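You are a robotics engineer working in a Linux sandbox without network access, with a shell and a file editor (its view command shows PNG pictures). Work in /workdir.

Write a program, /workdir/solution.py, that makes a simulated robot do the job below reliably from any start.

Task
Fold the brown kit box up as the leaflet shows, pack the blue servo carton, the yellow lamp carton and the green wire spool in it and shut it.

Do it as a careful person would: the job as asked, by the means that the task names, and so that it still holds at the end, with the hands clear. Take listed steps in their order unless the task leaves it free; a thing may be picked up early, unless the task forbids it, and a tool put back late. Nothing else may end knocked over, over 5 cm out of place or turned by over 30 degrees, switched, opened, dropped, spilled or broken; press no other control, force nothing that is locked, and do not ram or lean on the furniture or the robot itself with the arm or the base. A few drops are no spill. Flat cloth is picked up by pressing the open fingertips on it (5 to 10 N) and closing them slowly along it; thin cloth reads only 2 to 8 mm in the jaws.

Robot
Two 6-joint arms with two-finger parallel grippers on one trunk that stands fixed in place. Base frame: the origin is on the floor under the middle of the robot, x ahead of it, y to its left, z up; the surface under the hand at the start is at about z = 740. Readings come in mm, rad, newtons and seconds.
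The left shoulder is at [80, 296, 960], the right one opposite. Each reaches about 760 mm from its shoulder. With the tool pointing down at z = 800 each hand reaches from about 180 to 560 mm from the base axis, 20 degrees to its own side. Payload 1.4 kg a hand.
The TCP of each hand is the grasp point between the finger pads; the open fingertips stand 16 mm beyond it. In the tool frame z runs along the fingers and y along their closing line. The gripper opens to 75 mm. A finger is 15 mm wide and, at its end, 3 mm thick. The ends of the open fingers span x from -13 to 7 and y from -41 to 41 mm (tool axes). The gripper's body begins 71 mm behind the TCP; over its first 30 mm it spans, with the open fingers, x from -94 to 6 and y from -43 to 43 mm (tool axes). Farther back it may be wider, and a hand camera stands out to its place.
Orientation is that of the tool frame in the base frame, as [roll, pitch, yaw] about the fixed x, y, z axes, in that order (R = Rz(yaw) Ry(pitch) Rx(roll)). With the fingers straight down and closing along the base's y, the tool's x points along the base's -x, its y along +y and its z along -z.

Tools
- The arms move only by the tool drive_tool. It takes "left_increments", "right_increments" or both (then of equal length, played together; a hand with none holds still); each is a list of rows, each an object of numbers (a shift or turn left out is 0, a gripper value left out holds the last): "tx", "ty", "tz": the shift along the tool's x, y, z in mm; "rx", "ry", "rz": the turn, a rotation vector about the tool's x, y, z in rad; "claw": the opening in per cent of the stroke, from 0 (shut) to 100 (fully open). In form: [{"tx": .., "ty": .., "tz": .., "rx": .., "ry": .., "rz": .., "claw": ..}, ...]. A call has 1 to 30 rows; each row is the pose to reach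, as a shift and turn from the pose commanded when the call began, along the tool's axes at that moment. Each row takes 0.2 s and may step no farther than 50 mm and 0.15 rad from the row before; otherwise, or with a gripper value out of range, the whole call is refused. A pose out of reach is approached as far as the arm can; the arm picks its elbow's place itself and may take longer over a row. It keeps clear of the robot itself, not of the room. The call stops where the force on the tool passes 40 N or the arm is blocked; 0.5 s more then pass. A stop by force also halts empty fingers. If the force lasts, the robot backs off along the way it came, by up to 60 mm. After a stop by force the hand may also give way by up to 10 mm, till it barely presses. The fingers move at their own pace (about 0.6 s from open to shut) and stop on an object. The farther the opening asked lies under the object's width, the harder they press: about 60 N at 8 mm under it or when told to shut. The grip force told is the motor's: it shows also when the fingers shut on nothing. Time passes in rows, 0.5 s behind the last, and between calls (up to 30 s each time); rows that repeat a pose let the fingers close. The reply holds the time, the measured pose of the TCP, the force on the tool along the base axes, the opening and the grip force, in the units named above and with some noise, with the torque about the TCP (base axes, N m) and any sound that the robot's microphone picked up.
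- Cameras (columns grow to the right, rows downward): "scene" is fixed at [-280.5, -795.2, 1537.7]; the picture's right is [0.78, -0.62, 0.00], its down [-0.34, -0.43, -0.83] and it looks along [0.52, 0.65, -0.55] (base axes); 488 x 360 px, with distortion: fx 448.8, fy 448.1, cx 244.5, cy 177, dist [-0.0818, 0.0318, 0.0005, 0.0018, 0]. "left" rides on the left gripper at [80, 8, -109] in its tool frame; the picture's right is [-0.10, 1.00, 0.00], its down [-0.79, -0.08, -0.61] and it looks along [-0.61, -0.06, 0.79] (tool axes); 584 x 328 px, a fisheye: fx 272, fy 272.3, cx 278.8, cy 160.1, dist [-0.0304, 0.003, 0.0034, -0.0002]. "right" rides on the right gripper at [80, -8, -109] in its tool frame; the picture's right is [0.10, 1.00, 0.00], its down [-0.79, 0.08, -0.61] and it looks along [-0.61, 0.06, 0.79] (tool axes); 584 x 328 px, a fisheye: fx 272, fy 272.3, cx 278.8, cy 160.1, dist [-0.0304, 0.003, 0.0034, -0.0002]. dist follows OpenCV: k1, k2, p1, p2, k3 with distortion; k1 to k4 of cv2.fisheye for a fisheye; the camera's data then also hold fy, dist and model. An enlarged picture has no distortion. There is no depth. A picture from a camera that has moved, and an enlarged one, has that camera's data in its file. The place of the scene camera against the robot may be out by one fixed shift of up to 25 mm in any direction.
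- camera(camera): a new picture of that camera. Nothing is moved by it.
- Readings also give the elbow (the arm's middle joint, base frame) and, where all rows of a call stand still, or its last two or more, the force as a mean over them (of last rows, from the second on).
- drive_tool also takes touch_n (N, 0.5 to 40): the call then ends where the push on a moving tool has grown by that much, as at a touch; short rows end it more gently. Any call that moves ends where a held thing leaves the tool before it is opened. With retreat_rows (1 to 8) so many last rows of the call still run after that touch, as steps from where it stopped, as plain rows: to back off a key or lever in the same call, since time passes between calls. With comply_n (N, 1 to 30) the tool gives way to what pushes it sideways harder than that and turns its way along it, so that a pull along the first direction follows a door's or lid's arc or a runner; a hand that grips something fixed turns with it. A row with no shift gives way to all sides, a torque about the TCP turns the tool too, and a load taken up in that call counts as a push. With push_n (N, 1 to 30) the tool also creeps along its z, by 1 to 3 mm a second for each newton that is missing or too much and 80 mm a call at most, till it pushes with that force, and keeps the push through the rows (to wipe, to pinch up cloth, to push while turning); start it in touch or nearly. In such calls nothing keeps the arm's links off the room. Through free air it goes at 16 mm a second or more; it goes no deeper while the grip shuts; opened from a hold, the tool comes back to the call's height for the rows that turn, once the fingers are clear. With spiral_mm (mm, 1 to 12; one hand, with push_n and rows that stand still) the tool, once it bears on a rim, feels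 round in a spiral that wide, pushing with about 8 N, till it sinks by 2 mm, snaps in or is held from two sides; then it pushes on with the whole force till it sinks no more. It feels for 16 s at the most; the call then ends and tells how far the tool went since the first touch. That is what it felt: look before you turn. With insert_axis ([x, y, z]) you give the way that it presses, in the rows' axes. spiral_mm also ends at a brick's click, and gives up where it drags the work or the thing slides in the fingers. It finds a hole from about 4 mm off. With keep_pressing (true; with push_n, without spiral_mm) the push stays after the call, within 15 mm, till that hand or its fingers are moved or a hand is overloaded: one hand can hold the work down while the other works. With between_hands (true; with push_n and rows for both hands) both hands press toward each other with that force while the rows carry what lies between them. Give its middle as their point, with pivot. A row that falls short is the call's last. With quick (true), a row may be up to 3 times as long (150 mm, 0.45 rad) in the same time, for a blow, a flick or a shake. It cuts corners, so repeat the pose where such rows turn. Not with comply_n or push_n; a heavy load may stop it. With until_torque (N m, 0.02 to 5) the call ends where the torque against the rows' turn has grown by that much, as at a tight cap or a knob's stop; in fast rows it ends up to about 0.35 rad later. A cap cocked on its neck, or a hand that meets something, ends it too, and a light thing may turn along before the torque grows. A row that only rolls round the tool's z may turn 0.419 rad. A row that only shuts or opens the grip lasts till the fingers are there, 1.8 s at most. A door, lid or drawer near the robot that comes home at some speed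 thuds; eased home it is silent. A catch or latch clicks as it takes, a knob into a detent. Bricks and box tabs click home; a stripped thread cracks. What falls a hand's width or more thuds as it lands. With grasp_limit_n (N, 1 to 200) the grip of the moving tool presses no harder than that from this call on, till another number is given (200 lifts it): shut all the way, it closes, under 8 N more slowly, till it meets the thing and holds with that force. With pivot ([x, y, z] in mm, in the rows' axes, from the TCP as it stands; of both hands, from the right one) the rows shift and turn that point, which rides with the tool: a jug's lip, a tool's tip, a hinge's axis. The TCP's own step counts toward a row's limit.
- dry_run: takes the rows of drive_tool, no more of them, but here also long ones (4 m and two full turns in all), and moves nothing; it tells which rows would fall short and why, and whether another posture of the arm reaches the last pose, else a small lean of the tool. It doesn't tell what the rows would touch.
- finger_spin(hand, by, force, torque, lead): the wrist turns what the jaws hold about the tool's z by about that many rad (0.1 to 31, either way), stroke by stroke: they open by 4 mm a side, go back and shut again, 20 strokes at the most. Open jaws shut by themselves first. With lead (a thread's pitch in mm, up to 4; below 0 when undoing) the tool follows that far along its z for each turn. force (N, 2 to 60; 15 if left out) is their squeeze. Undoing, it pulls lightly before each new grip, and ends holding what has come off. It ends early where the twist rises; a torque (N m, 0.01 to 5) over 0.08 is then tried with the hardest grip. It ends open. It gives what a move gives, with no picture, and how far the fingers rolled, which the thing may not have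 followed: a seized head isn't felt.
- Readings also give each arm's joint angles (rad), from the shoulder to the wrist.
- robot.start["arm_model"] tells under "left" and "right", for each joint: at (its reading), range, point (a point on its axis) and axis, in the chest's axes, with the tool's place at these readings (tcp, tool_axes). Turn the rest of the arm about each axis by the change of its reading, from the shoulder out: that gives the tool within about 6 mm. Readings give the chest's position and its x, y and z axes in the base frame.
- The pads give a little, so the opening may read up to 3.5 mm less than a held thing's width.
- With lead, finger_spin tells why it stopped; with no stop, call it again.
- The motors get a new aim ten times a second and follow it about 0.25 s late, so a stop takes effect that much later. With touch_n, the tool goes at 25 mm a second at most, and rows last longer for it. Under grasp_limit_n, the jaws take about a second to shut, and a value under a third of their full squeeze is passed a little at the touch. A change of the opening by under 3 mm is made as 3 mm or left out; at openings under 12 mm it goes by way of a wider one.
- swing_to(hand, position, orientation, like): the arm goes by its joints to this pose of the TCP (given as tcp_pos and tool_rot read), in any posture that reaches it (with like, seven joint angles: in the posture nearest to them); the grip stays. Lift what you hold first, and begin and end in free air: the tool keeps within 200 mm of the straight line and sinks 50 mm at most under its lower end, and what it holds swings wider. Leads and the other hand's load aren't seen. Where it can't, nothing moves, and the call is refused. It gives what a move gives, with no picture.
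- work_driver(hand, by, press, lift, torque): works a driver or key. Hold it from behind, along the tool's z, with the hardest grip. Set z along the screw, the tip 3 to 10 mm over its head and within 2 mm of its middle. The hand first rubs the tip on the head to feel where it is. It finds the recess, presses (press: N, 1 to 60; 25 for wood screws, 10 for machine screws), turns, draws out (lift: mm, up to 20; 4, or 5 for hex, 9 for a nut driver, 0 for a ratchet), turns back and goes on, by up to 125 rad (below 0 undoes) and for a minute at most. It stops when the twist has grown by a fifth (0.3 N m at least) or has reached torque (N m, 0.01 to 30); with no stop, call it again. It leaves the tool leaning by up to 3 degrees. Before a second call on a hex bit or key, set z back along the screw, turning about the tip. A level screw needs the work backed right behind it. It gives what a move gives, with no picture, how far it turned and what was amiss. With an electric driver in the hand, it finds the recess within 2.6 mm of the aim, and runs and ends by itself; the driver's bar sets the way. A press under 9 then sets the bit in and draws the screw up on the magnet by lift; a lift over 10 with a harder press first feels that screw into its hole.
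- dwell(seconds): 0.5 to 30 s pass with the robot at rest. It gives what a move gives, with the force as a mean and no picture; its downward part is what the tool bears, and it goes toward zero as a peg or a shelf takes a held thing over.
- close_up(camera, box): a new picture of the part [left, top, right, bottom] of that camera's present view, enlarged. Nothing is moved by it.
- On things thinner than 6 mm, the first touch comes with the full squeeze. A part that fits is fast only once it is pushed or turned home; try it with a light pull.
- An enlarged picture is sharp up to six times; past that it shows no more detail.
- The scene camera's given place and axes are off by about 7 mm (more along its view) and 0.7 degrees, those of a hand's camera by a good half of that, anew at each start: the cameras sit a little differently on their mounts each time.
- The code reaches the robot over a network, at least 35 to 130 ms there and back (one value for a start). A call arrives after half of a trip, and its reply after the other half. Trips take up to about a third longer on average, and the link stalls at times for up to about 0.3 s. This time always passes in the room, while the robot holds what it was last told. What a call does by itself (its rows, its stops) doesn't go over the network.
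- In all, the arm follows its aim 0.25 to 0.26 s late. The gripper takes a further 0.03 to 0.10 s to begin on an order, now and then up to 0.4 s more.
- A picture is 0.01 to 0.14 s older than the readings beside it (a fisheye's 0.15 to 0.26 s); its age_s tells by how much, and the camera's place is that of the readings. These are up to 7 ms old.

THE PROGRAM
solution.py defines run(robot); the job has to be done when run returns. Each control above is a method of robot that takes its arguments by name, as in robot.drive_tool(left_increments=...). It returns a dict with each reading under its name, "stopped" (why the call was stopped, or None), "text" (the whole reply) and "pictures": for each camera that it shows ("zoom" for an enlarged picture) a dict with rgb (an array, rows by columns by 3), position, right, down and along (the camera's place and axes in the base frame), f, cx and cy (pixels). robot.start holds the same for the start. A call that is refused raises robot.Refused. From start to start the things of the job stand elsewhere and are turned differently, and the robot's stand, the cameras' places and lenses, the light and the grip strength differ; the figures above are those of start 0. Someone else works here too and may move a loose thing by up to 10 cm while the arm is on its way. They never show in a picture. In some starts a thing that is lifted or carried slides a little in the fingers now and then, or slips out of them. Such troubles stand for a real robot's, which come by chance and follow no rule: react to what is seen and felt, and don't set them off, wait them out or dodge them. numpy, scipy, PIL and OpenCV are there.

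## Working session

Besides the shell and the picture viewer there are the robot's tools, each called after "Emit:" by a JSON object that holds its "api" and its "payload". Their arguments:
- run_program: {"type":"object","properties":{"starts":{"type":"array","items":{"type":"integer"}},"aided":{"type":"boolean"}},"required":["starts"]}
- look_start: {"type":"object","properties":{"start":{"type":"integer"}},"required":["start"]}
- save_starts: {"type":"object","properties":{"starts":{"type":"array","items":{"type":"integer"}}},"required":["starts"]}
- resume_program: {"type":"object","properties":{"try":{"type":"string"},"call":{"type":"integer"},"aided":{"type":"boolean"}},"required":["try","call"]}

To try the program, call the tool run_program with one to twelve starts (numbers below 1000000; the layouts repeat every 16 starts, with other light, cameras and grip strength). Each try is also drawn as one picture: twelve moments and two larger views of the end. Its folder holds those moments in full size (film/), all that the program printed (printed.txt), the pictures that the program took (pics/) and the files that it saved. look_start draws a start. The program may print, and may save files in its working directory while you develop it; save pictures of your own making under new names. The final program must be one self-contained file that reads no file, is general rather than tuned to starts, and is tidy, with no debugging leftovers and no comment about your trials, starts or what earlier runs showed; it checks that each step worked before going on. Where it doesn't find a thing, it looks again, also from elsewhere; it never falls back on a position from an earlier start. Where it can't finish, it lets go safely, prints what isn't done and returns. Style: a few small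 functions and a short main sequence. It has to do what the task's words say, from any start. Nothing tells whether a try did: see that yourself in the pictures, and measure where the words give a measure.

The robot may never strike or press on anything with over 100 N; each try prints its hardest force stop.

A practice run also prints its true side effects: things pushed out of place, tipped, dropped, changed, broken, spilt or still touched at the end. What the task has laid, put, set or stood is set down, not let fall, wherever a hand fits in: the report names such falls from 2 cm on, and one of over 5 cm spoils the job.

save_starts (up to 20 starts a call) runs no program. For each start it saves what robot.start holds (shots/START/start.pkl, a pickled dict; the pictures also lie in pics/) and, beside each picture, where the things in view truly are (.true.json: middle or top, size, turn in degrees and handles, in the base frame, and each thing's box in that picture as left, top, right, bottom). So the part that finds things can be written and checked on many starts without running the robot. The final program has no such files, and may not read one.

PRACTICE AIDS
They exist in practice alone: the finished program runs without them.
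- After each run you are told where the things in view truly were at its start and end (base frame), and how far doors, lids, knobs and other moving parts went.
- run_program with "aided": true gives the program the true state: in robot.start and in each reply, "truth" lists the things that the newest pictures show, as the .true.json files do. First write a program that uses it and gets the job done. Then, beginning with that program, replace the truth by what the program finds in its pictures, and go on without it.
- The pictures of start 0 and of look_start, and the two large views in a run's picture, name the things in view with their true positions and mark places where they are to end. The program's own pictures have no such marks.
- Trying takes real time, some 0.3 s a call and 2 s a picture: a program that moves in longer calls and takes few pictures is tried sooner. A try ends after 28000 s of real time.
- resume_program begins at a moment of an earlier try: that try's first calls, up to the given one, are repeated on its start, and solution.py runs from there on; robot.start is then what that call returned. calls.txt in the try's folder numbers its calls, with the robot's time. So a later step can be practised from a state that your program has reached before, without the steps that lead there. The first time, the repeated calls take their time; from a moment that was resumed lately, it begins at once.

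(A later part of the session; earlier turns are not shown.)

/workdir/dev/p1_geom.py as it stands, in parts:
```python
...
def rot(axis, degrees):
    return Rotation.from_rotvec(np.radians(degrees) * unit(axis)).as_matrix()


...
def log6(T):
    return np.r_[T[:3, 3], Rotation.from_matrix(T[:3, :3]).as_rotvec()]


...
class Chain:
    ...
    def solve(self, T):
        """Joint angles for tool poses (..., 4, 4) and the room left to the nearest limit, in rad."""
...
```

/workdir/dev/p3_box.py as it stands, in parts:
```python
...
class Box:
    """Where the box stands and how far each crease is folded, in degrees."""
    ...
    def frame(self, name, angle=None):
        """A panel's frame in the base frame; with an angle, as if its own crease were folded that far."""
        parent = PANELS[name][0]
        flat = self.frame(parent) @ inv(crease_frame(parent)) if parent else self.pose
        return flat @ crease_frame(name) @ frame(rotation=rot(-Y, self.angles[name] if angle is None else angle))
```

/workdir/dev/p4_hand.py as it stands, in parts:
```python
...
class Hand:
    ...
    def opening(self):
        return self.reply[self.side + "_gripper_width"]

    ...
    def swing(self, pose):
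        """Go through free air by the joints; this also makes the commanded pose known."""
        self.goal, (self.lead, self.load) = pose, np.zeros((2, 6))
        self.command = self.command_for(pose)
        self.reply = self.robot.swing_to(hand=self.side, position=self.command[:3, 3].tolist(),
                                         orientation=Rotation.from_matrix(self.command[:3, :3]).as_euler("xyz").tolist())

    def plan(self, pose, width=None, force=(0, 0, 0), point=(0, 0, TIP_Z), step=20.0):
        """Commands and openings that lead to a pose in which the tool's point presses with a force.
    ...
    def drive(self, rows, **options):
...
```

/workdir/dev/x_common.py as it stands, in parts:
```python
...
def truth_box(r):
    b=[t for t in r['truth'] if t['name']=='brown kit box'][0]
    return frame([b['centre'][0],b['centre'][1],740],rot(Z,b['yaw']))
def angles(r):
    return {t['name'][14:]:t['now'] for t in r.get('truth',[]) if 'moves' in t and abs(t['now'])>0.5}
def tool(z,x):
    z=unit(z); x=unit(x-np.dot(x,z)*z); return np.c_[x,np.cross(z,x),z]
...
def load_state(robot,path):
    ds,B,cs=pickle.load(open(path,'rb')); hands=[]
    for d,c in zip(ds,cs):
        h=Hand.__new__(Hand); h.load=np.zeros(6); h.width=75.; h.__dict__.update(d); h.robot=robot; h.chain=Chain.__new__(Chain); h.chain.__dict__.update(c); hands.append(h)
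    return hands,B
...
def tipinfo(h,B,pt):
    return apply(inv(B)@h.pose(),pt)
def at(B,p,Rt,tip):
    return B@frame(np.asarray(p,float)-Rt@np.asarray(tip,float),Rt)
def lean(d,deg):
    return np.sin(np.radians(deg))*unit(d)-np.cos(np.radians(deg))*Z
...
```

```bash
cd /workdir/dev; cat p1_geom.py p2_cam.py p3_box.py
```

```text
import cv2
import numpy as np
from numpy.linalg import inv, norm
from scipy.ndimage import map_coordinates
from scipy.spatial.transform import Rotation

TABLE_Z = 740.0
X, Y, Z = np.eye(3)


# ---------------------------------------------------------------- rigid frames

def frame(position=(0, 0, 0), rotation=None):
    T = np.eye(4)
    T[:3, 3] = position
    if rotation is not None:
        T[:3, :3] = rotation
    return T


def rot(axis, degrees):
    return Rotation.from_rotvec(np.radians(degrees) * unit(axis)).as_matrix()


def unit(v):
    return np.asarray(v, float) / (norm(v, axis=-1, keepdims=True) + 1e-12)


def exp6(v):
    return frame(v[:3], Rotation.from_rotvec(v[3:6]).as_matrix())


def log6(T):
    return np.r_[T[:3, 3], Rotation.from_matrix(T[:3, :3]).as_rotvec()]


def apply(T, points):
    return np.asarray(points, float) @ T[:3, :3].T + T[:3, 3]


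def turn_about(point, axis, degrees):
    R = rot(axis, degrees)
    return frame(point - R @ point, R)


def between(A, B, step_mm, step_rad):
    """Poses from A (left out) to B in even steps."""
    d = log6(inv(A) @ B)
    n = int(max(norm(d[:3]) / step_mm, norm(d[3:]) / step_rad)) + 1
    return [A @ exp6(d * k / n) for k in range(1, n + 1)]


# ---------------------------------------------------------------- kinematics

class Chain:
    """Forward and inverse kinematics of one arm, from the robot's own arm model."""

    JOINTS = [0, 1, 3, 4, 5, 6]
    MASSES = (0.0, 1.5, 1.0, 0.5, 0.4, 0.7)

    def __init__(self, start, side):
        model = start["arm_model"][side]
        chest = frame(start["chest position"], np.transpose(start["chest axes"]))
        self.at = np.array(model["at"])[self.JOINTS]
        self.low, self.high = np.array(model["range"])[self.JOINTS].T
        self.points = apply(chest, model["point"])[self.JOINTS]
        self.axes = unit(model["axis"])[self.JOINTS] @ chest[:3, :3].T
        self.tool = chest @ frame(model["tcp"], Rotation.from_matrix(np.transpose(model["tool_axes"])).as_matrix())
        self.sign = np.sign(self.axes[0, 2])
        tool, p, _ = self.joints(np.array([0, 0, 0, 0, np.pi / 2, 0]))
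        self.base = p[0, :2]
        self.shoulder = np.array([p[1, 0] - p[0, 0], p[1, 2]])
        self.upper, self.lower, self.link = norm(p[2] - p[1]), norm(p[3] - p[2]), p[4, 2] - p[3, 2]
        self.bend = np.arctan2(p[3, 0] - p[2, 0], p[3, 2] - p[2, 2])
        self.wrist = apply(inv(tool), p[3] + self.link * Z)

    def joints(self, q):
        """Tool pose, and a point on each joint's axis with the axis' direction."""
        T, points, axes = np.eye(4), [], []
        turns = Rotation.from_rotvec(self.axes * (q - self.at)[:, None]).as_matrix()
        for point, axis, R in zip(self.points, self.axes, turns):
            points.append(apply(T, point))
            axes.append(T[:3, :3] @ axis)
            T = T @ frame(point - R @ point, R)
        return T @ self.tool, np.array(points), np.array(axes)

    def pose(self, q):
        return self.joints(q)[0]

    def jacobian(self, q):
        T, points, axes = self.joints(q)
        return np.c_[np.cross(axes, T[:3, 3] - points), axes].T

    def gravity(self, q):
        """Rough torque of the links' weight on each joint, in N m."""
        T, points, axes = self.joints(q)
        ends = np.vstack([points[1:], apply(T, (-44, 0, -60))])
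        moments = np.cross((points + ends)[None] / 2 - points[:, None], -Z) * np.array(self.MASSES)[:, None]
        return 0.0098 * np.triu(np.einsum("jmk,jk->jm", moments, axes)).sum(1)

    def solve(self, T):
        """Joint angles for tool poses (..., 4, 4) and the room left to the nearest limit, in rad."""
        w = T[..., :3, :3] @ self.wrist + T[..., :3, 3]
        heading = np.arctan2(w[..., 1] - self.base[1], w[..., 0] - self.base[0])
        c, s = np.cos(heading), np.sin(heading)
        x, z = (np.stack([c * T[..., 0, k] + s * T[..., 1, k], c * T[..., 1, k] - s * T[..., 0, k], T[..., 2, k]], -1)
                for k in (0, 2))
        pitch = np.arctan2(z[..., 0], z[..., 2]) % (2 * np.pi)
        x0 = np.stack([np.cos(pitch), 0 * pitch, -np.sin(pitch)], -1)
        roll = np.arctan2((x * np.cross(z, x0)).sum(-1), (x * x0).sum(-1))
        r = norm(w[..., :2] - self.base, axis=-1) - self.shoulder[0] - self.link * np.sin(pitch)
        h = w[..., 2] - self.shoulder[1] - self.link * np.cos(pitch)
        cosine = (r * r + h * h - self.upper ** 2 - self.lower ** 2) / (2 * self.upper * self.lower)
        knee = np.arccos(np.clip(cosine, -1, 1))
        lift = np.arctan2(r, h) - np.arctan2(self.lower * np.sin(knee), self.upper + self.lower * np.cos(knee))
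        elbow = knee - self.bend
        q = np.stack([self.sign * heading, lift, elbow, pitch - lift - elbow,
                      np.pi / 2 - self.sign * np.arcsin(np.clip(z[..., 1], -1, 1)), self.sign * roll], -1)
        room = np.minimum(q - self.low, self.high - q).min(-1)
        return q, np.minimum(room, np.where(cosine < 1, (knee - 0.25) / 2, 0.875 - cosine))

    def balls(self, T, opening):
        """Balls (x, y, z, radius) that cover the hand, the wrist and the forearm at tool poses (..., 4, 4)."""
        half = opening / 2
        finger = np.array([(-1, half + 1.5, 11, 6), (-6, half + 3, -3, 11), (-8, half + 6, -25, 15), (-28, half + 7, -33, 13),
                           *[(x, half + 14, -57, 17) for x in (-9, -33, -57, -80)]])
        body = [*[(x, y, -78, 20) for x in (-12, -44, -76) for y in (-26, 26)], (-80, 0, -102, 18),
                *[(-44, 0, z, 32) for z in (-105, -140, -175)],
                *[(x, 0, -124, 13) for x in (5, 30, 55)], (90, -8 * self.sign, -122, 22)]
        hand = np.vstack([finger, finger * (1, -1, 1, 1), body])
        centres = hand[:, :3] @ np.swapaxes(T[..., :3, :3], -1, -2) + T[..., None, :3, 3]
        q = self.solve(T)[0]
        heading, lift, pitch = self.sign * q[..., :1], q[..., 1:2], q[..., 1:4].sum(-1, keepdims=True)
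        out = np.cos(heading) * X + np.sin(heading) * Y
        link, across = np.sin(pitch) * out + np.cos(pitch) * Z, np.sin(pitch) * Z - np.cos(pitch) * out
        wrist = T[..., :3, :3] @ self.wrist + T[..., :3, 3]
        knuckle = wrist - self.link * link
        elbow = (np.r_[self.base, self.shoulder[1]] + (self.shoulder[0] + self.upper * np.sin(lift)) * out
                 + self.upper * np.cos(lift) * Z)
        arm = [wrist + 66 * across, knuckle + 25 * link + 40 * across, *[knuckle + k * (elbow - knuckle) for k in np.arange(0, 1.1, 0.2)]]
        centres = np.concatenate([centres, np.stack(arm, -2)], -2)
        radii = np.r_[hand[:, 3], 40, 35, [45] * 6]
        return np.concatenate([centres, np.broadcast_to(radii[:, None], centres.shape[:-1] + (1,))], -1)


def gap(a, b):
    """Least distance between two sets of balls."""
    return (norm(a[..., :, None, :3] - b[..., None, :, :3], axis=-1) - a[..., :, None, 3] - b[..., None, :, 3]).min((-1, -2))


# ---------------------------------------------------------------- pictures

def camera_pose(picture):
    axes = np.transpose([picture["right"], picture["down"], picture["along"]])
    return frame(picture["position"], Rotation.from_matrix(axes).as_matrix())


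def project(picture, points):
    """Pixels of points given in the camera's frame."""
    x, y, z = np.moveaxis(points, -1, 0)
    model, k = picture.get("model"), picture.get("dist")
    if model == "fisheye":
        r = np.hypot(x, y) + 1e-9
        t = np.arctan2(r, z)
        scale = np.where(t < 1.5, t * np.polyval([*k[::-1], 1], t * t), 50.0) / r
        a, b = x * scale, y * scale
    else:
        a, b = x / np.maximum(z, 1e-3), y / np.maximum(z, 1e-3)
        if model == "radial":
            r2 = np.minimum(a * a + b * b, 1.0)
            g = 1 + r2 * (k[0] + r2 * (k[1] + r2 * k[4]))
            a, b = (a * g + 2 * k[2] * a * b + k[3] * (r2 + 2 * a * a),
                    b * g + k[2] * (r2 + 2 * b * b) + 2 * k[3] * a * b)
    return np.stack([picture["f"] * a + picture["cx"], picture.get("fy", picture["f"]) * b + picture["cy"]], -1)


def sample(image, pixels):
    return map_coordinates(image, [pixels[..., 1], pixels[..., 0]], order=1, mode="nearest")


def inside_picture(picture, pixels, margin=2):
    height, width = picture["rgb"].shape[:2]
    return ((pixels >= margin) & (pixels <= (width - 1 - margin, height - 1 - margin))).all(-1)


def edge_normals(picture, points, along, outward):
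    """Pixels of edge points (camera's frame) and the edges' outward normals in the picture."""
    pixels = project(picture, points)
    tangent = unit(project(picture, points + 0.3 * along) - pixels)
    normal = tangent[:, ::-1] * (-1, 1)
    side = ((project(picture, points + 0.3 * outward) - pixels) * normal).sum(1)
    return pixels, normal * np.where(side < 0, -1, 1)[:, None]


def steepest_fall(image, pixels, normal, reach):
    """Where the image falls most steeply along each normal, and by how much."""
    steps = np.arange(-reach - 1.5, reach + 1.51, 0.5)
    line = pixels[:, None] + steps[:, None] * normal[:, None]
    across = normal[:, None, ::-1] * (-1, 1)
    profile = sum(sample(image, line + k * across) for k in (-1, 0, 1)) / 3
    fall = profile[:, :-4] - profile[:, 4:]
    best = np.argmax(fall[:, 1:-1], 1) + 1
    a, b, c = (fall[np.arange(len(best)), best + k] for k in (-1, 0, 1))
    shift = steps[best + 2] + 0.5 * np.clip(0.5 * (a - c) / np.minimum(a - 2 * b + c, -1e-6), -1, 1)
    return pixels + shift[:, None] * normal, b


def robust_fit(residual, x, spread, scale, rounds=4):
    """Gauss-Newton with outliers weighed down; x is counted in units of its spread, with a prior at zero."""
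    for _ in range(rounds):
        r = residual(x * spread)
        J = np.transpose([(residual((x + 0.01 * e) * spread) - r) / 0.01 for e in np.eye(len(x))])
        w = 1 / (scale * (1 + (r / scale) ** 2)) ** 2
        H = J.T @ (w[:, None] * J) + np.eye(len(x))
        x = x - np.linalg.solve(H, J.T @ (w * r) + x)
    return x, H


# ---------------------------------------------------------------- the fingers in their own camera

TIP_Z, FINGER_EDGE_X = 16.0, 6.2
FINGER_SLOPE = ((-35, -25, -15, -5, 5, 14), (-45.0, -37.85, -31.35, -24.95, -18.2, -9.8))
FINGER_THICKNESS = ((-45, -32, -20, -9, -2, 5, 14), (20.3, 14.9, 9.8, 6.0, 4.9, 3.65, 2.05))


def finger_outline(opening):
    """Points of both fingers' silhouettes in the tool frame, with the directions along and out of them."""
    half, rows = opening / 2 + 0.95, []
    for z in np.arange(13, -35, -1.5):
        x, next_x = np.interp([z, z - 1], *FINGER_SLOPE)
        rows.append([(x, half, z), (next_x - x, 0, -1), -Y])
    for z in np.arange(13, -45, -1.5):
        y, next_y = np.interp([z, z - 1], *FINGER_THICKNESS)
        rows.append([(FINGER_EDGE_X, half + y, z), (0, next_y - y, -1), Y])
    rows += [[(FINGER_EDGE_X - 0.4, half + y, TIP_Z - 0.4), Y, X + Z] for y in (1.0, 1.2, 1.4, 1.6)]
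    return np.swapaxes(np.vstack([rows, np.array(rows) * (1, -1, 1)]), 0, 1)


def fit_mount(picture, mount, opening):
    """The hand camera's pose in the tool frame, from the fingers' outline; and the share of it that fits."""
    points, along, outward = finger_outline(opening)
    dark = -picture["rgb"].mean(-1)
    zoom = picture["f"] / 272
    spread, x = np.array([4, 4, 4, 0.006, 0.006, 0.006]), np.zeros(6)
    for reach in zoom * np.array([20, 13, 8, 5, 3, 2, 1.5]):
        T = inv(mount @ exp6(x * spread))
        pixels, normal = edge_normals(picture, apply(T, points), along @ T[:3, :3].T, outward @ T[:3, :3].T)
        edges, fall = steepest_fall(dark, pixels, normal, reach)
        seen = (fall > 8) & inside_picture(picture, edges)

        def residual(v):
            return ((project(picture, apply(inv(mount @ exp6(v)), points)) - edges) * normal).sum(1)[seen]

        x, _ = robust_fit(residual, x, spread, max(0.4 * zoom, reach / 5))
    return mount @ exp6(x * spread), np.sum(abs(residual(x * spread)) < 0.6 * zoom) / len(points)


# ---------------------------------------------------------------- the box

CARD = 3.0


def strip(*half):
    """A panel that is symmetric about the blank's long axis, from its right half."""
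    return [*half, *[(-x, y) for x, y in half[::-1]]]


# Name: parent, a point on the crease, the way from the crease into the flat panel, outline. The box frame lies
# under the middle of the base, with x toward the right side and y toward the lid.
PANELS = {
    "base": (None, (0, 0), (1, 0), strip((91.5, -81.5), (91.5, 81.5))),
    "front wall": ("base", (0, -81.5), (0, -1), strip((92.2, -129.5), (92.2, -81.5))),
    "wall top": ("front wall", (0, -129.5), (0, -1), strip((88.6, -136.4), (89, -129.5))),
    "inner wall": ("wall top", (0, -136.4), (0, -1),
                   strip((33, -182.1), (35, -185.2), (65, -185.2), (67, -182.1), (85.9, -182.1), (88.6, -136.4))),
    "back wall": ("base", (0, 81.5), (0, 1), strip((91.4, 81.5), (91.4, 130))),
    "lid": ("back wall", (0, 130), (0, 1), strip((87.4, 130), (87.4, 282.8))),
    "lid flap": ("lid", (0, 282.8), (0, 1), strip((82, 282.8), (70.4, 322.7))),
}
for word, s in (("right", 1), ("left", -1)):
    for name, parent, crease, way, outline in (
            ("side", "base", (91.5, 0), (1, 0), [(91.5, -78.4), (139.5, -78.4), (139.5, 78.4), (91.5, 78.4)]),
            ("front ear", word + " side", (116, -78.4), (0, -1),
             [(95.1, -137.8), (127.6, -137.8), (137.6, -117.7), (137.6, -78.4), (95.1, -78.4)]),
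            ("back ear", word + " side", (116, 78.4), (0, 1),
             [(94.8, 78.4), (137.5, 78.4), (137.5, 114.1), (127.4, 134.2), (94.8, 134.2)]),
            ("lid wing", "lid", (87.4, 220), (1, 0), [(87.4, 136.1), (95.3, 138.5), (103.7, 144.2), (112.4, 154.4), (120.4, 167.4),
                                                      (126.8, 180.8), (126.8, 260.8), (87.4, 276.2)])):
        PANELS[f"{word} {name}"] = (parent, (s * crease[0], crease[1]), (s * way[0], way[1]), [(s * x, y) for x, y in outline[::s]])


def crease_frame(name):
    """A panel's frame in the flat blank: x from its crease into it, y along the crease, z out of its inner face."""
    _, point, way, _ = PANELS[name]
    return frame((*point, CARD / 2), np.c_[(*way, 0), np.cross(Z, (*way, 0)), Z])


class Box:
    """Where the box stands and how far each crease is folded, in degrees."""

    def __init__(self, pose, angles=None):
        self.pose, self.angles = pose, {**dict.fromkeys(PANELS, 0.0), **(angles or {})}

    def folded(self, angles):
        return Box(self.pose, {**self.angles, **angles})

    def frame(self, name, angle=None):
        """A panel's frame in the base frame; with an angle, as if its own crease were folded that far."""
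        parent = PANELS[name][0]
        flat = self.frame(parent) @ inv(crease_frame(parent)) if parent else self.pose
        return flat @ crease_frame(name) @ frame(rotation=rot(-Y, self.angles[name] if angle is None else angle))
```

```bash
cd /workdir/dev; cat p3_tmp.py p4_hand.py x_common.py x7.py
```

```text
HALF=np.array([(0,322.7),(70.4,322.7),(82,283),(87.4,283),(87.4,276.2),(126.8,260.8),(126.8,180.8),(120.4,167.4),(112.4,154.4),(103.7,144.2),(95.3,138.5),(87.4,136.1),(87.4,130.3),(91.4,130.3),(91.4,78.5),(94.8,78.5),(94.8,134.2),(127.4,134.2),(137.5,114.1),(137.5,78.5),(139.5,78.5),(139.5,-78.5),(137.6,-78.5),(137.6,-117.7),(127.6,-137.8),(95.1,-137.8),(95.1,-78.5),(92.2,-78.5),(92.2,-129.5),(89,-129.5),(85.9,-182.1),(67,-182.1),(65,-185.2),(35,-185.2),(33,-182.1),(0,-182.1)])
SLOT=np.array([(32,-72.2),(32,-76.5),(68.5,-76.5),(68.5,-72.2),(32,-72.2)])
def flat_samples(step=4):
    P=[];N=[]
    for line in (HALF,SLOT):
        for a,b in zip(line[:-1],line[1:]):
            L=np.linalg.norm(b-a); d=(b-a)/L; n=np.array([-d[1],d[0]])
            if L>=6:
                for t in np.linspace(2.5,L-2.5,max(1,int(L/step))):
                    q=a+d*t
                    for s in (1,-1):
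                        P.append([s*q[0],q[1],3]); N.append([s*n[0],n[1],0])
    return np.array(P),np.array(N)
def brownness(rgb):
    f=rgb.astype('f4'); lum=f.mean(-1)
    k=min(np.percentile((f[...,0]/(f[...,2]+1))[lum>=np.percentile(lum,60)],5),1.25)
    return f[...,0]-k*f[...,2], lum
def fit_flat(p,Tc,rngs=(30,20,12,8,5,3,2,2)):
    P,N=flat_samples(); A=np.cross(N,Z); F,L=brownness(p['rgb']); zoom=p['f']/272
    spread=np.array([15,15,15,.05,.05,.05]); x=np.zeros(6)
    for rng in zoom*np.array(rngs):
        T=inv(Tc@exp6(x*spread))
        px,n=edge_normals(p,apply(T,P),A@T[:3,:3].T,N@T[:3,:3].T)
        e,fall=steepest_fall(F,px,n,rng)
        ok=(fall>8)&inside_picture(p,px)&inside_picture(p,e)&(sample(L,e+5*n)>.6*sample(L,e-3*n))
        res=lambda v: ((project(p,apply(inv(Tc@exp6(v)),P))-e)*n).sum(1)[ok]
        x,H=robust_fit(res,x,spread,max(.4*zoom,rng/6))
    r=res(x*spread)
    return Tc@exp6(x*spread),(ok.sum(),(abs(r)<.8*zoom).sum())


# ---------------------------------------------------------------- the hands

class Trouble(Exception):
    """A step did not work and the job cannot go on."""


class Hand:
    """One arm. Poses are true poses in the base frame; the readings' errors are calibrated out."""

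    STIFFNESS = np.array([80.0, 80.0, 80.0, 10.0, 10.0, 10.0])
    FLEX = np.array([0, 0.0005, 0.002, 0.008, 0.008, 0])
    FRICTION = np.array([0.003, 0.006, 0.004, 0.003, 0.003, 0.004])

    def __init__(self, robot, side):
        self.robot, self.side, self.reply = robot, side, robot.start
        self.chain = Chain(robot.start, side)
        self.offsets, self.lead, self.load = np.zeros((3, 6))
        self.command = self.reading()
        self.goal, self.width = self.pose(), self.opening()
        self.mount = inv(self.reading()) @ camera_pose(robot.start["pictures"][side])

    def reading(self):
        rotation = Rotation.from_euler("xyz", self.reply[self.side + "_tool_rot"])
        return frame(self.reply[self.side + "_tcp_pos"], rotation.as_matrix())

    def opening(self):
        return self.reply[self.side + "_gripper_width"]

    def torque(self):
        """What the joints press with, from how far they trail their command."""
        lag = self.chain.solve(self.command)[0] - self.chain.solve(self.reading())[0]
        return self.STIFFNESS * (lag - np.clip(lag, -0.008, 0.008))

    def joint_error(self, q, torque=0):
        return self.offsets + self.FLEX * (self.chain.gravity(q) - torque)

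    def pose(self, reading=None):
        reading, torque = (self.reading(), self.torque()) if reading is None else (reading, 0)
        q = self.chain.solve(reading)[0]
        return self.chain.pose(q + self.joint_error(q, torque)) @ inv(self.chain.pose(q)) @ reading

    def command_for(self, pose):
        q = self.chain.solve(pose)[0]
        aim = q - self.joint_error(q - self.offsets, self.load) + self.lead + self.load / self.STIFFNESS
        return self.chain.pose(aim) @ inv(self.chain.pose(q)) @ pose

    def swing(self, pose):
        """Go through free air by the joints; this also makes the commanded pose known."""
        self.goal, (self.lead, self.load) = pose, np.zeros((2, 6))
        self.command = self.command_for(pose)
        self.reply = self.robot.swing_to(hand=self.side, position=self.command[:3, 3].tolist(),
                                         orientation=Rotation.from_matrix(self.command[:3, :3]).as_euler("xyz").tolist())

    def plan(self, pose, width=None, force=(0, 0, 0), point=(0, 0, TIP_Z), step=20.0):
        """Commands and openings that lead to a pose in which the tool's point presses with a force.

        Each joint is led by what its friction holds it back, and by what it yields under the force."""
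        width = self.width if width is None else width
        q, end = self.chain.solve(self.goal)[0], self.chain.solve(pose)[0]
        load = self.chain.jacobian(end).T @ np.r_[force, np.cross(pose[:3, :3] @ point, force)] / 1000
        d, give = log6(inv(self.goal) @ pose), self.chain.jacobian(end) @ ((load - self.load) / self.STIFFNESS)
        count = int(max((norm(d[:3]) + norm(give[:3])) / step, (norm(d[3:]) + norm(give[3:])) / min(0.12, step * 0.01),
                        abs(width - self.width) / 40)) + 1
        start, rows = (self.goal, self.load, self.width), []
        for k in np.arange(1, count + 1) / count:
            self.goal = start[0] @ exp6(d * k)
            self.load, self.width = start[1] + k * (load - start[1]), start[2] + k * (width - start[2])
            last, q = q, self.chain.solve(self.goal)[0]
            self.lead = np.clip(self.lead + 2 * (q - last), -self.FRICTION, self.FRICTION)
            rows.append((self.command_for(self.goal), self.width))
        return rows

    def increments(self, rows):
        steps = [[*log6(inv(self.command) @ command), np.clip(width / 0.75, 0, 100)] for command, width in rows]
        self.command = rows[-1][0]
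        return {self.side + "_increments": [dict(zip(("tx", "ty", "tz", "rx", "ry", "rz", "claw"), map(float, s))) for s in steps]}

    def drive(self, rows, **options):
        for k in range(0, len(rows), 30):
            self.reply = self.robot.drive_tool(**self.increments(rows[k:k + 30]), **options)
            if self.reply["stopped"]:
                self.command, self.load = self.reading(), np.zeros(6)
                self.goal = self.pose()
                return False
        return True

    def move(self, *poses, **how):
        return self.drive([row for pose in poses for row in self.plan(pose, **how)])

    def look(self):
        self.reply = self.robot.dwell(seconds=0.5)
        return self.robot.camera(camera=self.side)["pictures"][self.side]

import pickle, time
np.set_printoptions(precision=1,suppress=True,linewidth=200)
LOG=[]
def truth_box(r):
    b=[t for t in r['truth'] if t['name']=='brown kit box'][0]
    return frame([b['centre'][0],b['centre'][1],740],rot(Z,b['yaw']))
def angles(r):
    return {t['name'][14:]:t['now'] for t in r.get('truth',[]) if 'moves' in t and abs(t['now'])>0.5}
def tool(z,x):
    z=unit(z); x=unit(x-np.dot(x,z)*z); return np.c_[x,np.cross(z,x),z]
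def radial_pose(h,p,tilt,roll):
    a=unit(np.r_[p[:2]-h.chain.base,0]); z=np.sin(np.radians(tilt))*a-np.cos(np.radians(tilt))*Z
    return frame(p,tool(z,-a)@rot(Z,roll))
def park(h):
    s=-h.chain.sign
    h.swing(radial_pose(h,np.array([300,s*330,980.]),0,0))
def cal_views(h,B,n=6):
    rng=np.random.default_rng(1); P=apply(B,flat_samples()[0]); pic=h.robot.start['pictures'][h.side]; C=[]
    for k in range(600):
        p=apply(B,rng.uniform((-60,-120,90),(160,200,200)))
        T=radial_pose(h,p,rng.uniform(-15,45),0); T[:3,:3]=rot(rng.normal(size=3),rng.uniform(0,30))@T[:3,:3]@rot(Z,rng.uniform(-100,100))
        q,room=h.chain.solve(T)
        if room<.15 or (T@h.mount)[2,3]<TABLE_Z+120: continue
        u=project(pic,apply(inv(T@h.mount),P)); vis=(abs(u[:,0]-280)<250)&(u[:,1]>5)&(u[:,1]<200)
        if vis.mean()>.5 and u[vis].std(0).min()>45: C.append((T,np.diag([1,1,1,300,300,300])@h.chain.jacobian(q),q))
    H=np.eye(6)*1e3; out=[]
    for k in range(n):
        i=int(np.argmax([min([norm(q-o) for _,o in out]+[9])+(1/(1+norm(q-[.6,.8,1.2,.9,1.57,.3])) if not out else 0) for T,J,q in C]))
        out.append((C[i][0],C[i][2]))
    out.sort(key=lambda e:e[1][5]); print('views',len(C))
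    return [T for T,q in out]
def calibrate(hands,B):
    from scipy.optimize import least_squares
    obs=[]
    for h in hands:
        for o in hands:
            if o is not h: park(o)
        first=True
        for T in cal_views(h,B):
            h.swing(T); pic=h.look()
            if first:
                z=h.robot.close_up(camera=h.side,box=[170,90,380,300])['pictures']['zoom']
                m0=h.mount; h.mount,share=fit_mount(z,h.mount,h.opening()); first=False
                print('mount',h.side,log6(inv(m0)@h.mount),share,log6(inv(m0)@fit_mount(pic,m0,h.opening())[0])); LOG.append(('finger',h.side,h.reply,z))
            Tc,info=fit_flat(pic,inv(B)@h.pose()@h.mount)
            LOG.append(('cal',h.side,h.reply,pic))
            if info[1]>110 and info[1]>.7*info[0]: obs.append((h,h.reading(),Tc@inv(h.mount)))
            else: print('bad fit',info)
    def res(x):
        for k,h in enumerate(hands): h.offsets=x[6*k:6*k+6]
        Bx=B@exp6(np.r_[x[12:14],0,0,0,x[14]])
        return np.r_[np.concatenate([log6(inv(h.pose(r))@Bx@T)*[1,1,1,300,300,300] for h,r,T in obs]),x[:12]/0.03,x[12:14]/30]
    s=least_squares(res,np.zeros(15),x_scale=[.01]*12+[1,1,.01]); res(s.x)
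    print('offsets',np.degrees(s.x[:12]),'box',s.x[12:],'rms',s.fun[:-14].reshape(-1,6).std(0))
    for h in hands: h.goal=h.pose()
    return B@exp6(np.r_[s.x[12:14],0,0,0,s.x[14]])
def save_state(hands,B,name='state.pkl'):
    pickle.dump(([{k:v for k,v in h.__dict__.items() if k not in('robot','chain')} for h in hands],B,[h.chain.__dict__ for h in hands]),open(name,'wb'))
def load_state(robot,path):
    ds,B,cs=pickle.load(open(path,'rb')); hands=[]
    for d,c in zip(ds,cs):
        h=Hand.__new__(Hand); h.load=np.zeros(6); h.width=75.; h.__dict__.update(d); h.robot=robot; h.chain=Chain.__new__(Chain); h.chain.__dict__.update(c); hands.append(h)
    return hands,B
def run(robot):
    try: main(robot)
    finally: pickle.dump(LOG,open('log.pkl','wb'))

def refit(h,B,rngs=(12,8,5,3,2,2)):
    pic=h.look(); Tc,info=fit_flat(pic,inv(B)@h.pose()@h.mount,rngs); Bn=h.pose()@h.mount@inv(Tc)
    LOG.append(('look',h.side,h.reply,pic,Bn))
    print('  refit',h.side,log6(inv(B)@Bn)*[1,1,1,57,57,57],[int(i) for i in info]); return Bn
def zoom_at(robot,cam,p,size,pic=None):
    pic=pic or robot.start['pictures'].get(cam)
    u=project(pic,apply(inv(camera_pose(pic)),p)); H,W=pic['rgb'].shape[:2]
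    a=size/2; b=a*(H/W if cam=='scene' else 1); u=np.clip(u,[a,b],[W-a-1,H-b-1])
    return robot.close_up(camera=cam,box=[int(u[0]-a),int(u[1]-b),int(u[0]+a),int(u[1]+b)])
def spectate(h,p,dist=230,elev=25,azs=None):
    """put the hand's camera so that it looks at p"""
    best=None
    for az in (azs or [0]):
        d=np.cos(np.radians(elev))*(rot(Z,az)@unit(np.r_[p[:2]-h.chain.base,0]))-np.sin(np.radians(elev))*Z
        for roll in (0,60,-60,90,-90):
            Rc=tool(d,np.cross(d,Z)*-1)@rot(Z,roll)@rot(X,-15)
            T=frame(p-dist*d,Rc)@inv(h.mount); room=h.chain.solve(T)[1]
            if room>.05 and T[2,3]>810 and (best is None): best=T
    h.swing(best); return h.look()
def tipinfo(h,B,pt):
    return apply(inv(B)@h.pose(),pt)
def at(B,p,Rt,tip):
    return B@frame(np.asarray(p,float)-Rt@np.asarray(tip,float),Rt)
def lean(d,deg):
    return np.sin(np.radians(deg))*unit(d)-np.cos(np.radians(deg))*Z
def resume(robot,path):
    hands,B=load_state(robot,path)
    robot.start['pictures']={**pickle.load(open(path.rsplit('/',1)[0]+'/start.pkl','rb'))['pictures']} if False else robot.start.get('pictures',{})
    return hands,B
def scene_pic(robot):
    robot.start['pictures']['scene']=robot.camera(camera='scene')['pictures']['scene']
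def check(h,T,op,o):
    g=gap(h.chain.balls(T,op),o.chain.balls(o.goal,o.width)); room=h.chain.solve(T)[1]
    if g<5 or room<0.02: raise Trouble(f'gap {g} room {room}')
    return T
def brief(h): 
    r=h.reply; return f"F{np.round(r[h.side+'_force']).astype(int)} w{h.opening():.0f} {(r['stopped'] or '')[:30]}"
def pry(h,box,name,length,along,psi,flip,P,share,sched,tag):
    F=box.frame(name,0)@frame([0,along,-1.5])
    R0=tool(lean(Y,psi),flip*Y); sg=np.sign(R0[:,1]@X); cx=5 if R0[2,0]<0 else -8
    if psi==0: cx=-2
    tipf=lambda w: np.array([cx,-sg*(w/2+1.5),16])
    pose=lambda xin,z,alpha,w: at(F,[xin,0,z],rot(Y,-alpha)@R0,tipf(w))
    x0=length-71.5
    q=[h.chain.solve(pose(x0,3,a,75)) for a in (-2,30)]
    print(name,tag,q[0][0][[2,5]],round(min(q[0][1],q[1][1]),2),end=' ')
    if min(q[0][1],q[1][1])<0.02: print(); return
    h.swing(pose(x0,60,-2,75)); h.move(pose(x0,12,-2.3,75),width=75); h.move(pose(x0,3,-2.3,75),step=10)
    h.move(pose(x0,3,-2.3,75),force=-P*Z,point=tipf(75)*[1,1-2*share,1])
    print('z',tipinfo(h,F,tipf(75))[2].round(1),tipinfo(h,F,tipf(75)*[1,-1,1])[2].round(1),end=' ')
    rows=[]
    for alpha,w,sh in sched:
        xin=length*np.cos(np.radians(1.4*max(alpha,0)))-(w+1.5)*np.cos(np.radians(alpha))
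        rows+=h.plan(pose(max(xin,x0),3,alpha,w),width=w,force=-P*Z,point=tipf(w)*[1,1-2*sh,1],step=50)
    h.drive(rows); print(len(rows),brief(h),h.reply[h.side+'_gripper_force'],angles(h.reply).get(name),end=' ')
    h.move(h.goal,width=75,force=-3*Z); h.move(frame([0,0,70])@h.goal); print('rest',angles(h.reply).get(name))
def main(robot):
    (L,R),B=load_state(robot,'/workdir/runs/010_start2/state.pkl')
    t0=truth_box(robot.dwell(seconds=.5))
    box=lambda h: Box(B@inv(t0)@truth_box(h.reply))
    A=[(-2.3,70,.4),(-2.3,66,.3),(2,63,.1),(8,60,0),(14,57,0),(20,54,0),(26,51,0)]
    pry(R,box(R),'left side',48,0,0,-1,18,.5,A,'A')
    pry(R,box(R),'right lid wing',39.4,0,0,1,18,.5,A,'A')
    pry(R,box(R),'lid flap',39.9,0,0,-1,18,.5,A,'A')
    pry(R,box(R),'right side',48,-30,0,1,18,.5,A,'A')
    park(R)
    pry(L,box(R),'wall top',52.6,0,0,1,18,.5,A,'A');print(angles(L.reply))
```

View /workdir/start0/pics/000_scene.png

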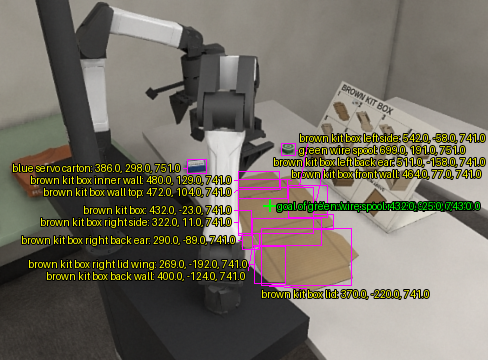

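```bash
cd /workdir; ls runs/022_start2 runs/022_start2/*/ ; cat runs/022_start2/printed.txt; cat runs/022_start2/calls.txt | tail -45; cat dev/x5.py
```

```text
runs/022_start2:
calls.txt
film
film.png
log.pkl
printed.txt
solution.py

runs/022_start2/film/:
00_42s.png
01_47s.png
02_47s.png
03_53s.png
04_58s.png
05_64s.png
06_64s.png
07_70s.png
08_76s.png
09_84s.png
10_84s.png
11_87s.png
left side A [ 0.8 -1.3] 0.17 z 1.3 -1.4 11 F[ 0  0 18] w50  0.1 None rest None
right lid wing A [ 2.3 -1.9] 0.16 z 3.6 0.9 11 F[-1  0 17] w52  0.2 None rest None
lid flap A [ 1.2 -0.5] 0.37 z 1.5 -0.8 11 F[ 0  0 17] w50  0.2 None rest None
right side A [ 2.2 -1. ] 0.31 z 4.4 1.3 11 F[ 0  0 21] w50  0.0 None rest None
wall top A [1.6 0.9] -0.31 
{}
29 28.1 s swing_to
30 29.2 s dwell
31 29.3 s camera
32 31.0 s swing_to
33 32.1 s dwell
34 32.2 s camera
35 33.7 s swing_to
36 34.8 s dwell
37 34.9 s camera
38 36.4 s swing_to
39 37.5 s dwell
40 37.6 s camera
41 40.7 s swing_to
42 41.5 s drive_tool
43 42.6 s dwell
44 43.8 s dwell
45 45.7 s swing_to
46 46.9 s drive_tool
47 47.8 s drive_tool
48 49.2 s drive_tool
49 52.5 s drive_tool
50 54.1 s drive_tool
51 55.8 s drive_tool
52 57.0 s swing_to
53 58.2 s drive_tool
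54 59.0 s drive_tool
55 60.2 s drive_tool
56 63.0 s drive_tool
57 64.1 s drive_tool
58 65.5 s drive_tool
59 66.8 s swing_to
60 68.0 s drive_tool
61 68.9 s drive_tool
62 70.1 s drive_tool
63 73.4 s drive_tool
64 74.6 s drive_tool
65 76.3 s drive_tool
66 77.6 s swing_to
67 78.8 s drive_tool
68 79.6 s drive_tool
69 80.7 s drive_tool
70 83.6 s drive_tool
71 84.6 s drive_tool
72 86.0 s drive_tool
73 87.3 s swing_to
def main(robot):
    (L,R),B=load_state(robot,'/workdir/runs/010_start2/state.pkl'); scene_pic(robot)
    t0=truth_box(robot.dwell(seconds=.5))
    for s,h,psi,Y0 in ((-1,R,15,0),(1,L,25,-30)):
        M=frame(rotation=rot(Z,0 if s>0 else 180)); name='right side' if s>0 else 'left side'
        R0=tool(lean(Y,psi),-Y); sg=np.sign(R0[:,1]@X); cx=5 
        if s<0: R0=tool(lean(Y,psi),Y); sg=np.sign(R0[:,1]@X); cx=-8
        tipf=lambda w: np.array([cx,-sg*(w/2+1.5),16])
        def pose(xin,z,alpha,w): return at(Bs,[xin,Y0,z],rot(Y,-alpha)@R0,tipf(w))
        Bs=B@M; print([h.chain.solve(pose(67,3,a,75)) for a in (-2,32)])
        if s>0: park(R)
        h.swing(pose(67,90,-2,75))
        def show(tag):
            print(tag,tipinfo(h,Bs,tipf(h.opening()))[[0,2]],h.reply[h.side+'_gripper_force'],brief(h),angles(h.reply).get(name),end=' | ')
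        for k in range(4):
            Bs=B@inv(t0)@truth_box(h.reply)@M
            th=np.radians(angles(h.reply).get(name,0)); xin=max(91.5+48*np.cos(th)+1.5*np.sin(th)-72.5,55); P=-(20 if k==0 else 16)*Z
            h.move(pose(xin,12,-2.3,75),width=75,step=10); h.move(pose(xin,3,-2.3,75),step=10)
            h.move(pose(xin,3,-2.3,75),force=P,point=tipf(50 if k==0 else 70),step=12); show('rest')
            h.width=0
            h.drive(h.plan(pose(xin,3,-2.3,71),force=P,point=tipf(55 if k==0 else 70))*2,grasp_limit_n=13 if k==0 else 7); show('sq')
            w=h.opening()
            if th>.75:
                for i in range(3): h.move(pose(xin+5*i,3,0,h.opening()-10),force=P*.7,point=tipf(h.opening())); show('tog')
                break
            h.drive(h.plan(pose(xin,3,32,w-8),force=P,point=tipf(w),step=10)); show('lift'); print()
            h.move(pose(xin,12,20,75),width=75)
        print()
        h.move(pose(80,10,5,20),width=20); show('w20')
        h.move(pose(88,10,5,4),width=0); show('w0')
        h.move(pose(87,10,22,4),force=-4*Z); show('over')
        h.move(pose(88.5,10,0,4),width=30); show('back')
        h.move(frame([0,0,100])@h.goal); show('up'); print()
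        B=B@inv(t0)@truth_box(h.reply); t0=truth_box(h.reply)
    save_state([L,R],B)
```

```bash
cd /workdir/dev; cat > x8.py <<'EOF'
def pry(h,box,name,length,along,psi,flip,P,share,limit,amax=10,n=3):
    F=box.frame(name,0)@frame([0,along,-1.5])
    R0=tool(lean(Y,psi),flip*Y); sg=np.sign(R0[:,1]@X); cx=5 if R0[2,0]<0 else -8
    if psi==0: cx=-1
    tipf=lambda w: np.array([cx,-sg*(w/2+1.5),16])
    pose=lambda xin,z,alpha,w: at(F,[xin,0,z],rot(Y,-alpha)@R0,tipf(w))
    x0=length-71.5
    q=[h.chain.solve(pose(x0,3,a,75)) for a in (-2,amax)]
    print(psi,flip,P,share,limit,'|',end=' ')
    if min(q[0][1],q[1][1])<0.02: print('no reach'); return
    if norm(h.goal[:3,3]-pose(x0,20,-2,75)[:3,3])>60: h.swing(pose(x0,60,-2,75))
    h.drive(h.plan(pose(x0,25,-2.3,75),width=75)+h.plan(pose(x0,10,-2.3,75),width=75)+h.plan(pose(x0,3,-2.3,75),step=10)+h.plan(pose(x0,3,-2.3,75),force=-P*Z,point=tipf(75)*[1,1-2*share,1]))
    def st():
        w=h.opening(); o=tipinfo(h,F,tipf(w)*[1,-1,1]); i=tipinfo(h,F,tipf(w))
        return f"w{w:.1f} g{h.reply[h.side+'_gripper_force']:.0f} dz{o[2]-i[2]+3:.1f} e{length*np.sin(np.radians(angles(h.reply).get(name,0))):.1f};"
    h.width=0
    h.drive(h.plan(pose(x0,3,-2.3,71),force=-P*Z,point=tipf(71)*[1,1-2*share,1])*2,grasp_limit_n=limit); print(st(),end=' ')
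    w=h.opening(); rows=[]
    for a in np.linspace(-2.3,amax,n+1)[1:]: rows+=h.plan(pose(x0,3,a,w),force=-P*Z,point=tipf(w),step=50)
    h.drive(rows); print(st(),end=' ')
    h.reply=h.robot.dwell(seconds=1.0); print(st(),(h.reply['stopped'] or '')[:10])
    h.drive(h.plan(pose(x0,3,0,75),width=75,force=-3*Z)+h.plan(pose(x0,25,0,75)),grasp_limit_n=200)
def main(robot):
    (L,R),B=load_state(robot,'/workdir/runs/010_start2/state.pkl')
    t0=truth_box(robot.dwell(seconds=.5))
    box=lambda h: Box(B@inv(t0)@truth_box(h.reply))
    for psi in (0,20,-15):
        for share,limit in ((.25,10),(.25,14),(.1,10),(.1,14),(.4,14)):
            pry(R,box(R),'lid flap',39.9,0,psi,-1,20,share,limit,amax=7)
    print(angles(R.reply),log6(inv(t0)@truth_box(R.reply)))
EOF
./build.sh p1_geom.py p2_cam.py p3_box.py p3_tmp.py p4_hand.py x_common.py x8.py
```

```text
(no output)
```

Emit:
{"api": "resume_program", "payload": {"try": "010_start2", "call": 43, "aided": true}}

```text
start 2: the program ran to its end; ended at 142 s after 62 calls; force stops 0; side effects: none; picture: runs/023_start2/film.png
truly, at the start (base frame, mm): brown kit box middle [414.0, -106.0, 741.0], turned -162.0 degrees; blue servo carton middle [397.0, 198.0, 751.0], turned -97.0 degrees; brown kit box inside top [414.0, -108.0, 743.0], turned -162.0 degrees; yellow lamp carton middle [583.0, 174.0, 750.0], turned 151.0 degrees; green wire spool middle [484.0, 276.0, 751.0], turned 77.0 degrees; brown kit box right front ear middle [271.0, -38.0, 741.0], turned to -0.0 degrees (shut 90.0, open 0.0); brown kit box right side middle [303.0, -141.0, 741.0], turned to 0.0 degrees (shut 90.0, open 0.0); brown kit box front wall middle [382.0, -5.0, 741.0], turned to -0.0 degrees (shut 90.0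, open 0.0); brown kit box wall top middle [374.0, 21.0, 741.0], turned to -0.0 degrees (shut 90.0, open 0.0); brown kit box inner wall middle [366.0, 47.0, 741.0], turned to 0.0 degrees (shut 90.0, open 0.0); brown kit box right back ear middle [335.0, -241.0, 741.0], turned to 0.0 degrees (shut 90.0, open 0.0); brown kit box back wall middle [446.0, -207.0, 741.0], turned to -0.0 degrees (shut 90.0, open 0.0); brown kit box left front ear middle [492.0, 31.0, 741.0], turned to -0.0 degrees (shut 90.0, open 0.0); brown kit box left side middle [524.0, -71.0, 741.0], turned to 0.0 degrees (shut 90.0, open 0.0); brown kit box right lid wing middle [376.0, -338.0, 741.0], turned to 0.0 degrees (shut 90.0, open 0.0); brown kit box left back ear middle [556.0, -172.0, 741.0], turned to 0.0 degrees (shut 90.0, open 0.0)
truly, at the end (base frame, mm): brown kit box middle [418.0, -106.0, 742.0], turned -161.0 degrees; blue servo carton middle [397.0, 198.0, 751.0], turned -97.0 degrees; brown kit box inside top [419.0, -108.0, 743.0], turned -161.0 degrees; yellow lamp carton middle [583.0, 174.0, 750.0], turned 151.0 degrees; green wire spool middle [484.0, 276.0, 751.0], turned 77.0 degrees; brown kit box lid flap middle [514.0, -392.0, 745.0], turned to 11.4 degrees (shut 90.0, open 0.0); brown kit box lid middle [484.0, -302.0, 741.0], turned to 0.1 degrees (shut 90.0, open 0.0); brown kit box right lid wing middle [385.0, -338.0, 742.0], turned to 0.3 degrees (shut 90.0, open 0.0); brown kit box left lid wing middle [585.0, -271.0, 742.0], turned to 0.3 degrees (shut 90.0, open 0.0); brown kit box back wall middle [452.0, -206.0, 742.0], turned to -0.1 degrees (shut 90.0, open 0.0); brown kit box right back ear middle [342.0, -243.0, 742.0], turned to 0.3 degrees (shut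 90.0, open 0.0); brown kit box left back ear middle [561.0, -169.0, 742.0], turned to -0.0 degrees (shut 90.0, open 0.0); brown kit box right side middle [308.0, -143.0, 742.0], turned to 0.0 degrees (shut 90.0, open 0.0); brown kit box left side middle [528.0, -69.0, 742.0], turned to 0.1 degrees (shut 90.0, open 0.0); box leaflet middle [742.0, -143.0, 873.0], turned -98.0 degrees; brown kit box inner wall middle [367.0, 46.0, 742.0], turned to 0.0 degrees (shut 90.0, open 0.0)
truly, parts that move: brown kit box right front ear turns from 90 (shut) to 0 (open) degrees: -0 at the start, -0 to -0 on the way, -0 at the end; brown kit box right side turns from 90 (shut) to 0 (open) degrees: 0 at the start, 0 to 0.1 on the way, 0 at the end; brown kit box front wall turns from 90 (shut) to 0 (open) degrees: -0 at the start, -0 to -0 on the way, -0 at the end; brown kit box wall top turns from 90 (shut) to 0 (open) degrees: -0 at the start, -0 to -0 on the way, -0 at the end; brown kit box inner wall turns from 90 (shut) to 0 (open) degrees: 0 at the start, 0 to 0 on the way, 0 at the end; brown kit box right back ear turns from 90 (shut) to 0 (open) degrees: 0 at the start, 0 to 0.3 on the way, 0.3 at the end; brown kit box back wall turns from 90 (shut) to 0 (open) degrees: -0 at the start, -0.2 to -0 on the way, -0.1 at the end; brown kit box left front ear turns from 90 (shut) to 0 (open) degrees: -0 at the start, -0 to -0 on the way, -0 at the end
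0 -1 20 0.25 10 | w67.3 g13 dz0.8 e0.0; w66.3 g8 dz11.9 e10.9; w66.3 g8 dz11.9 e10.9; 
0 -1 20 0.25 14 | w69.6 g12 dz0.9 e1.7; w68.6 g16 dz11.4 e11.2; w68.6 g15 dz11.4 e11.2; 
0 -1 20 0.1 10 | w69.0 g12 dz1.0 e2.5; w68.3 g8 dz11.4 e11.4; w68.3 g7 dz11.5 e11.5; 
0 -1 20 0.1 14 | w70.3 g13 dz1.0 e3.2; w69.6 g10 dz11.5 e11.2; w69.6 g10 dz11.3 e11.2; 
0 -1 20 0.4 14 | w69.3 g11 dz0.8 e3.4; w68.3 g14 dz11.3 e11.3; w68.3 g13 dz11.3 e11.3; 
20 -1 20 0.25 10 | w69.0 g7 dz2.0 e3.1; w66.3 g9 dz12.0 e13.1; w66.3 g9 dz12.0 e13.1; 
20 -1 20 0.25 14 | w68.0 g12 dz1.9 e4.3; w66.3 g10 dz12.0 e14.4; w66.3 g10 dz12.0 e14.4; 
20 -1 20 0.1 10 | w68.0 g12 dz1.9 e5.5; w64.7 g10 dz12.0 e15.6; w64.7 g10 dz12.0 e15.6; 
20 -1 20 0.1 14 | w67.7 g12 dz1.8 e6.2; w65.3 g9 dz11.9 e16.0; w65.3 g9 dz11.9 e16.0; 
20 -1 20 0.4 14 | w67.7 g10 dz1.7 e6.8; w64.7 g9 dz12.1 e16.9; w64.7 g10 dz12.1 e16.9; 
-15 -1 20 0.25 10 | w72.6 g6 dz0.9 e7.3; w69.6 g7 dz10.0 e15.9; w69.6 g7 dz10.0 e15.9; 
-15 -1 20 0.25 14 | w67.0 g11 dz1.4 e7.7; w63.7 g9 dz11.8 e18.2; w63.7 g9 dz12.0 e18.2; 
-15 -1 20 0.1 10 | no reach
-15 -1 20 0.1 14 | no reach
-15 -1 20 0.4 14 | no reach
{'lid flap': 11.4} [-3.8  1.2  0.   0.   0.   0. ]
```

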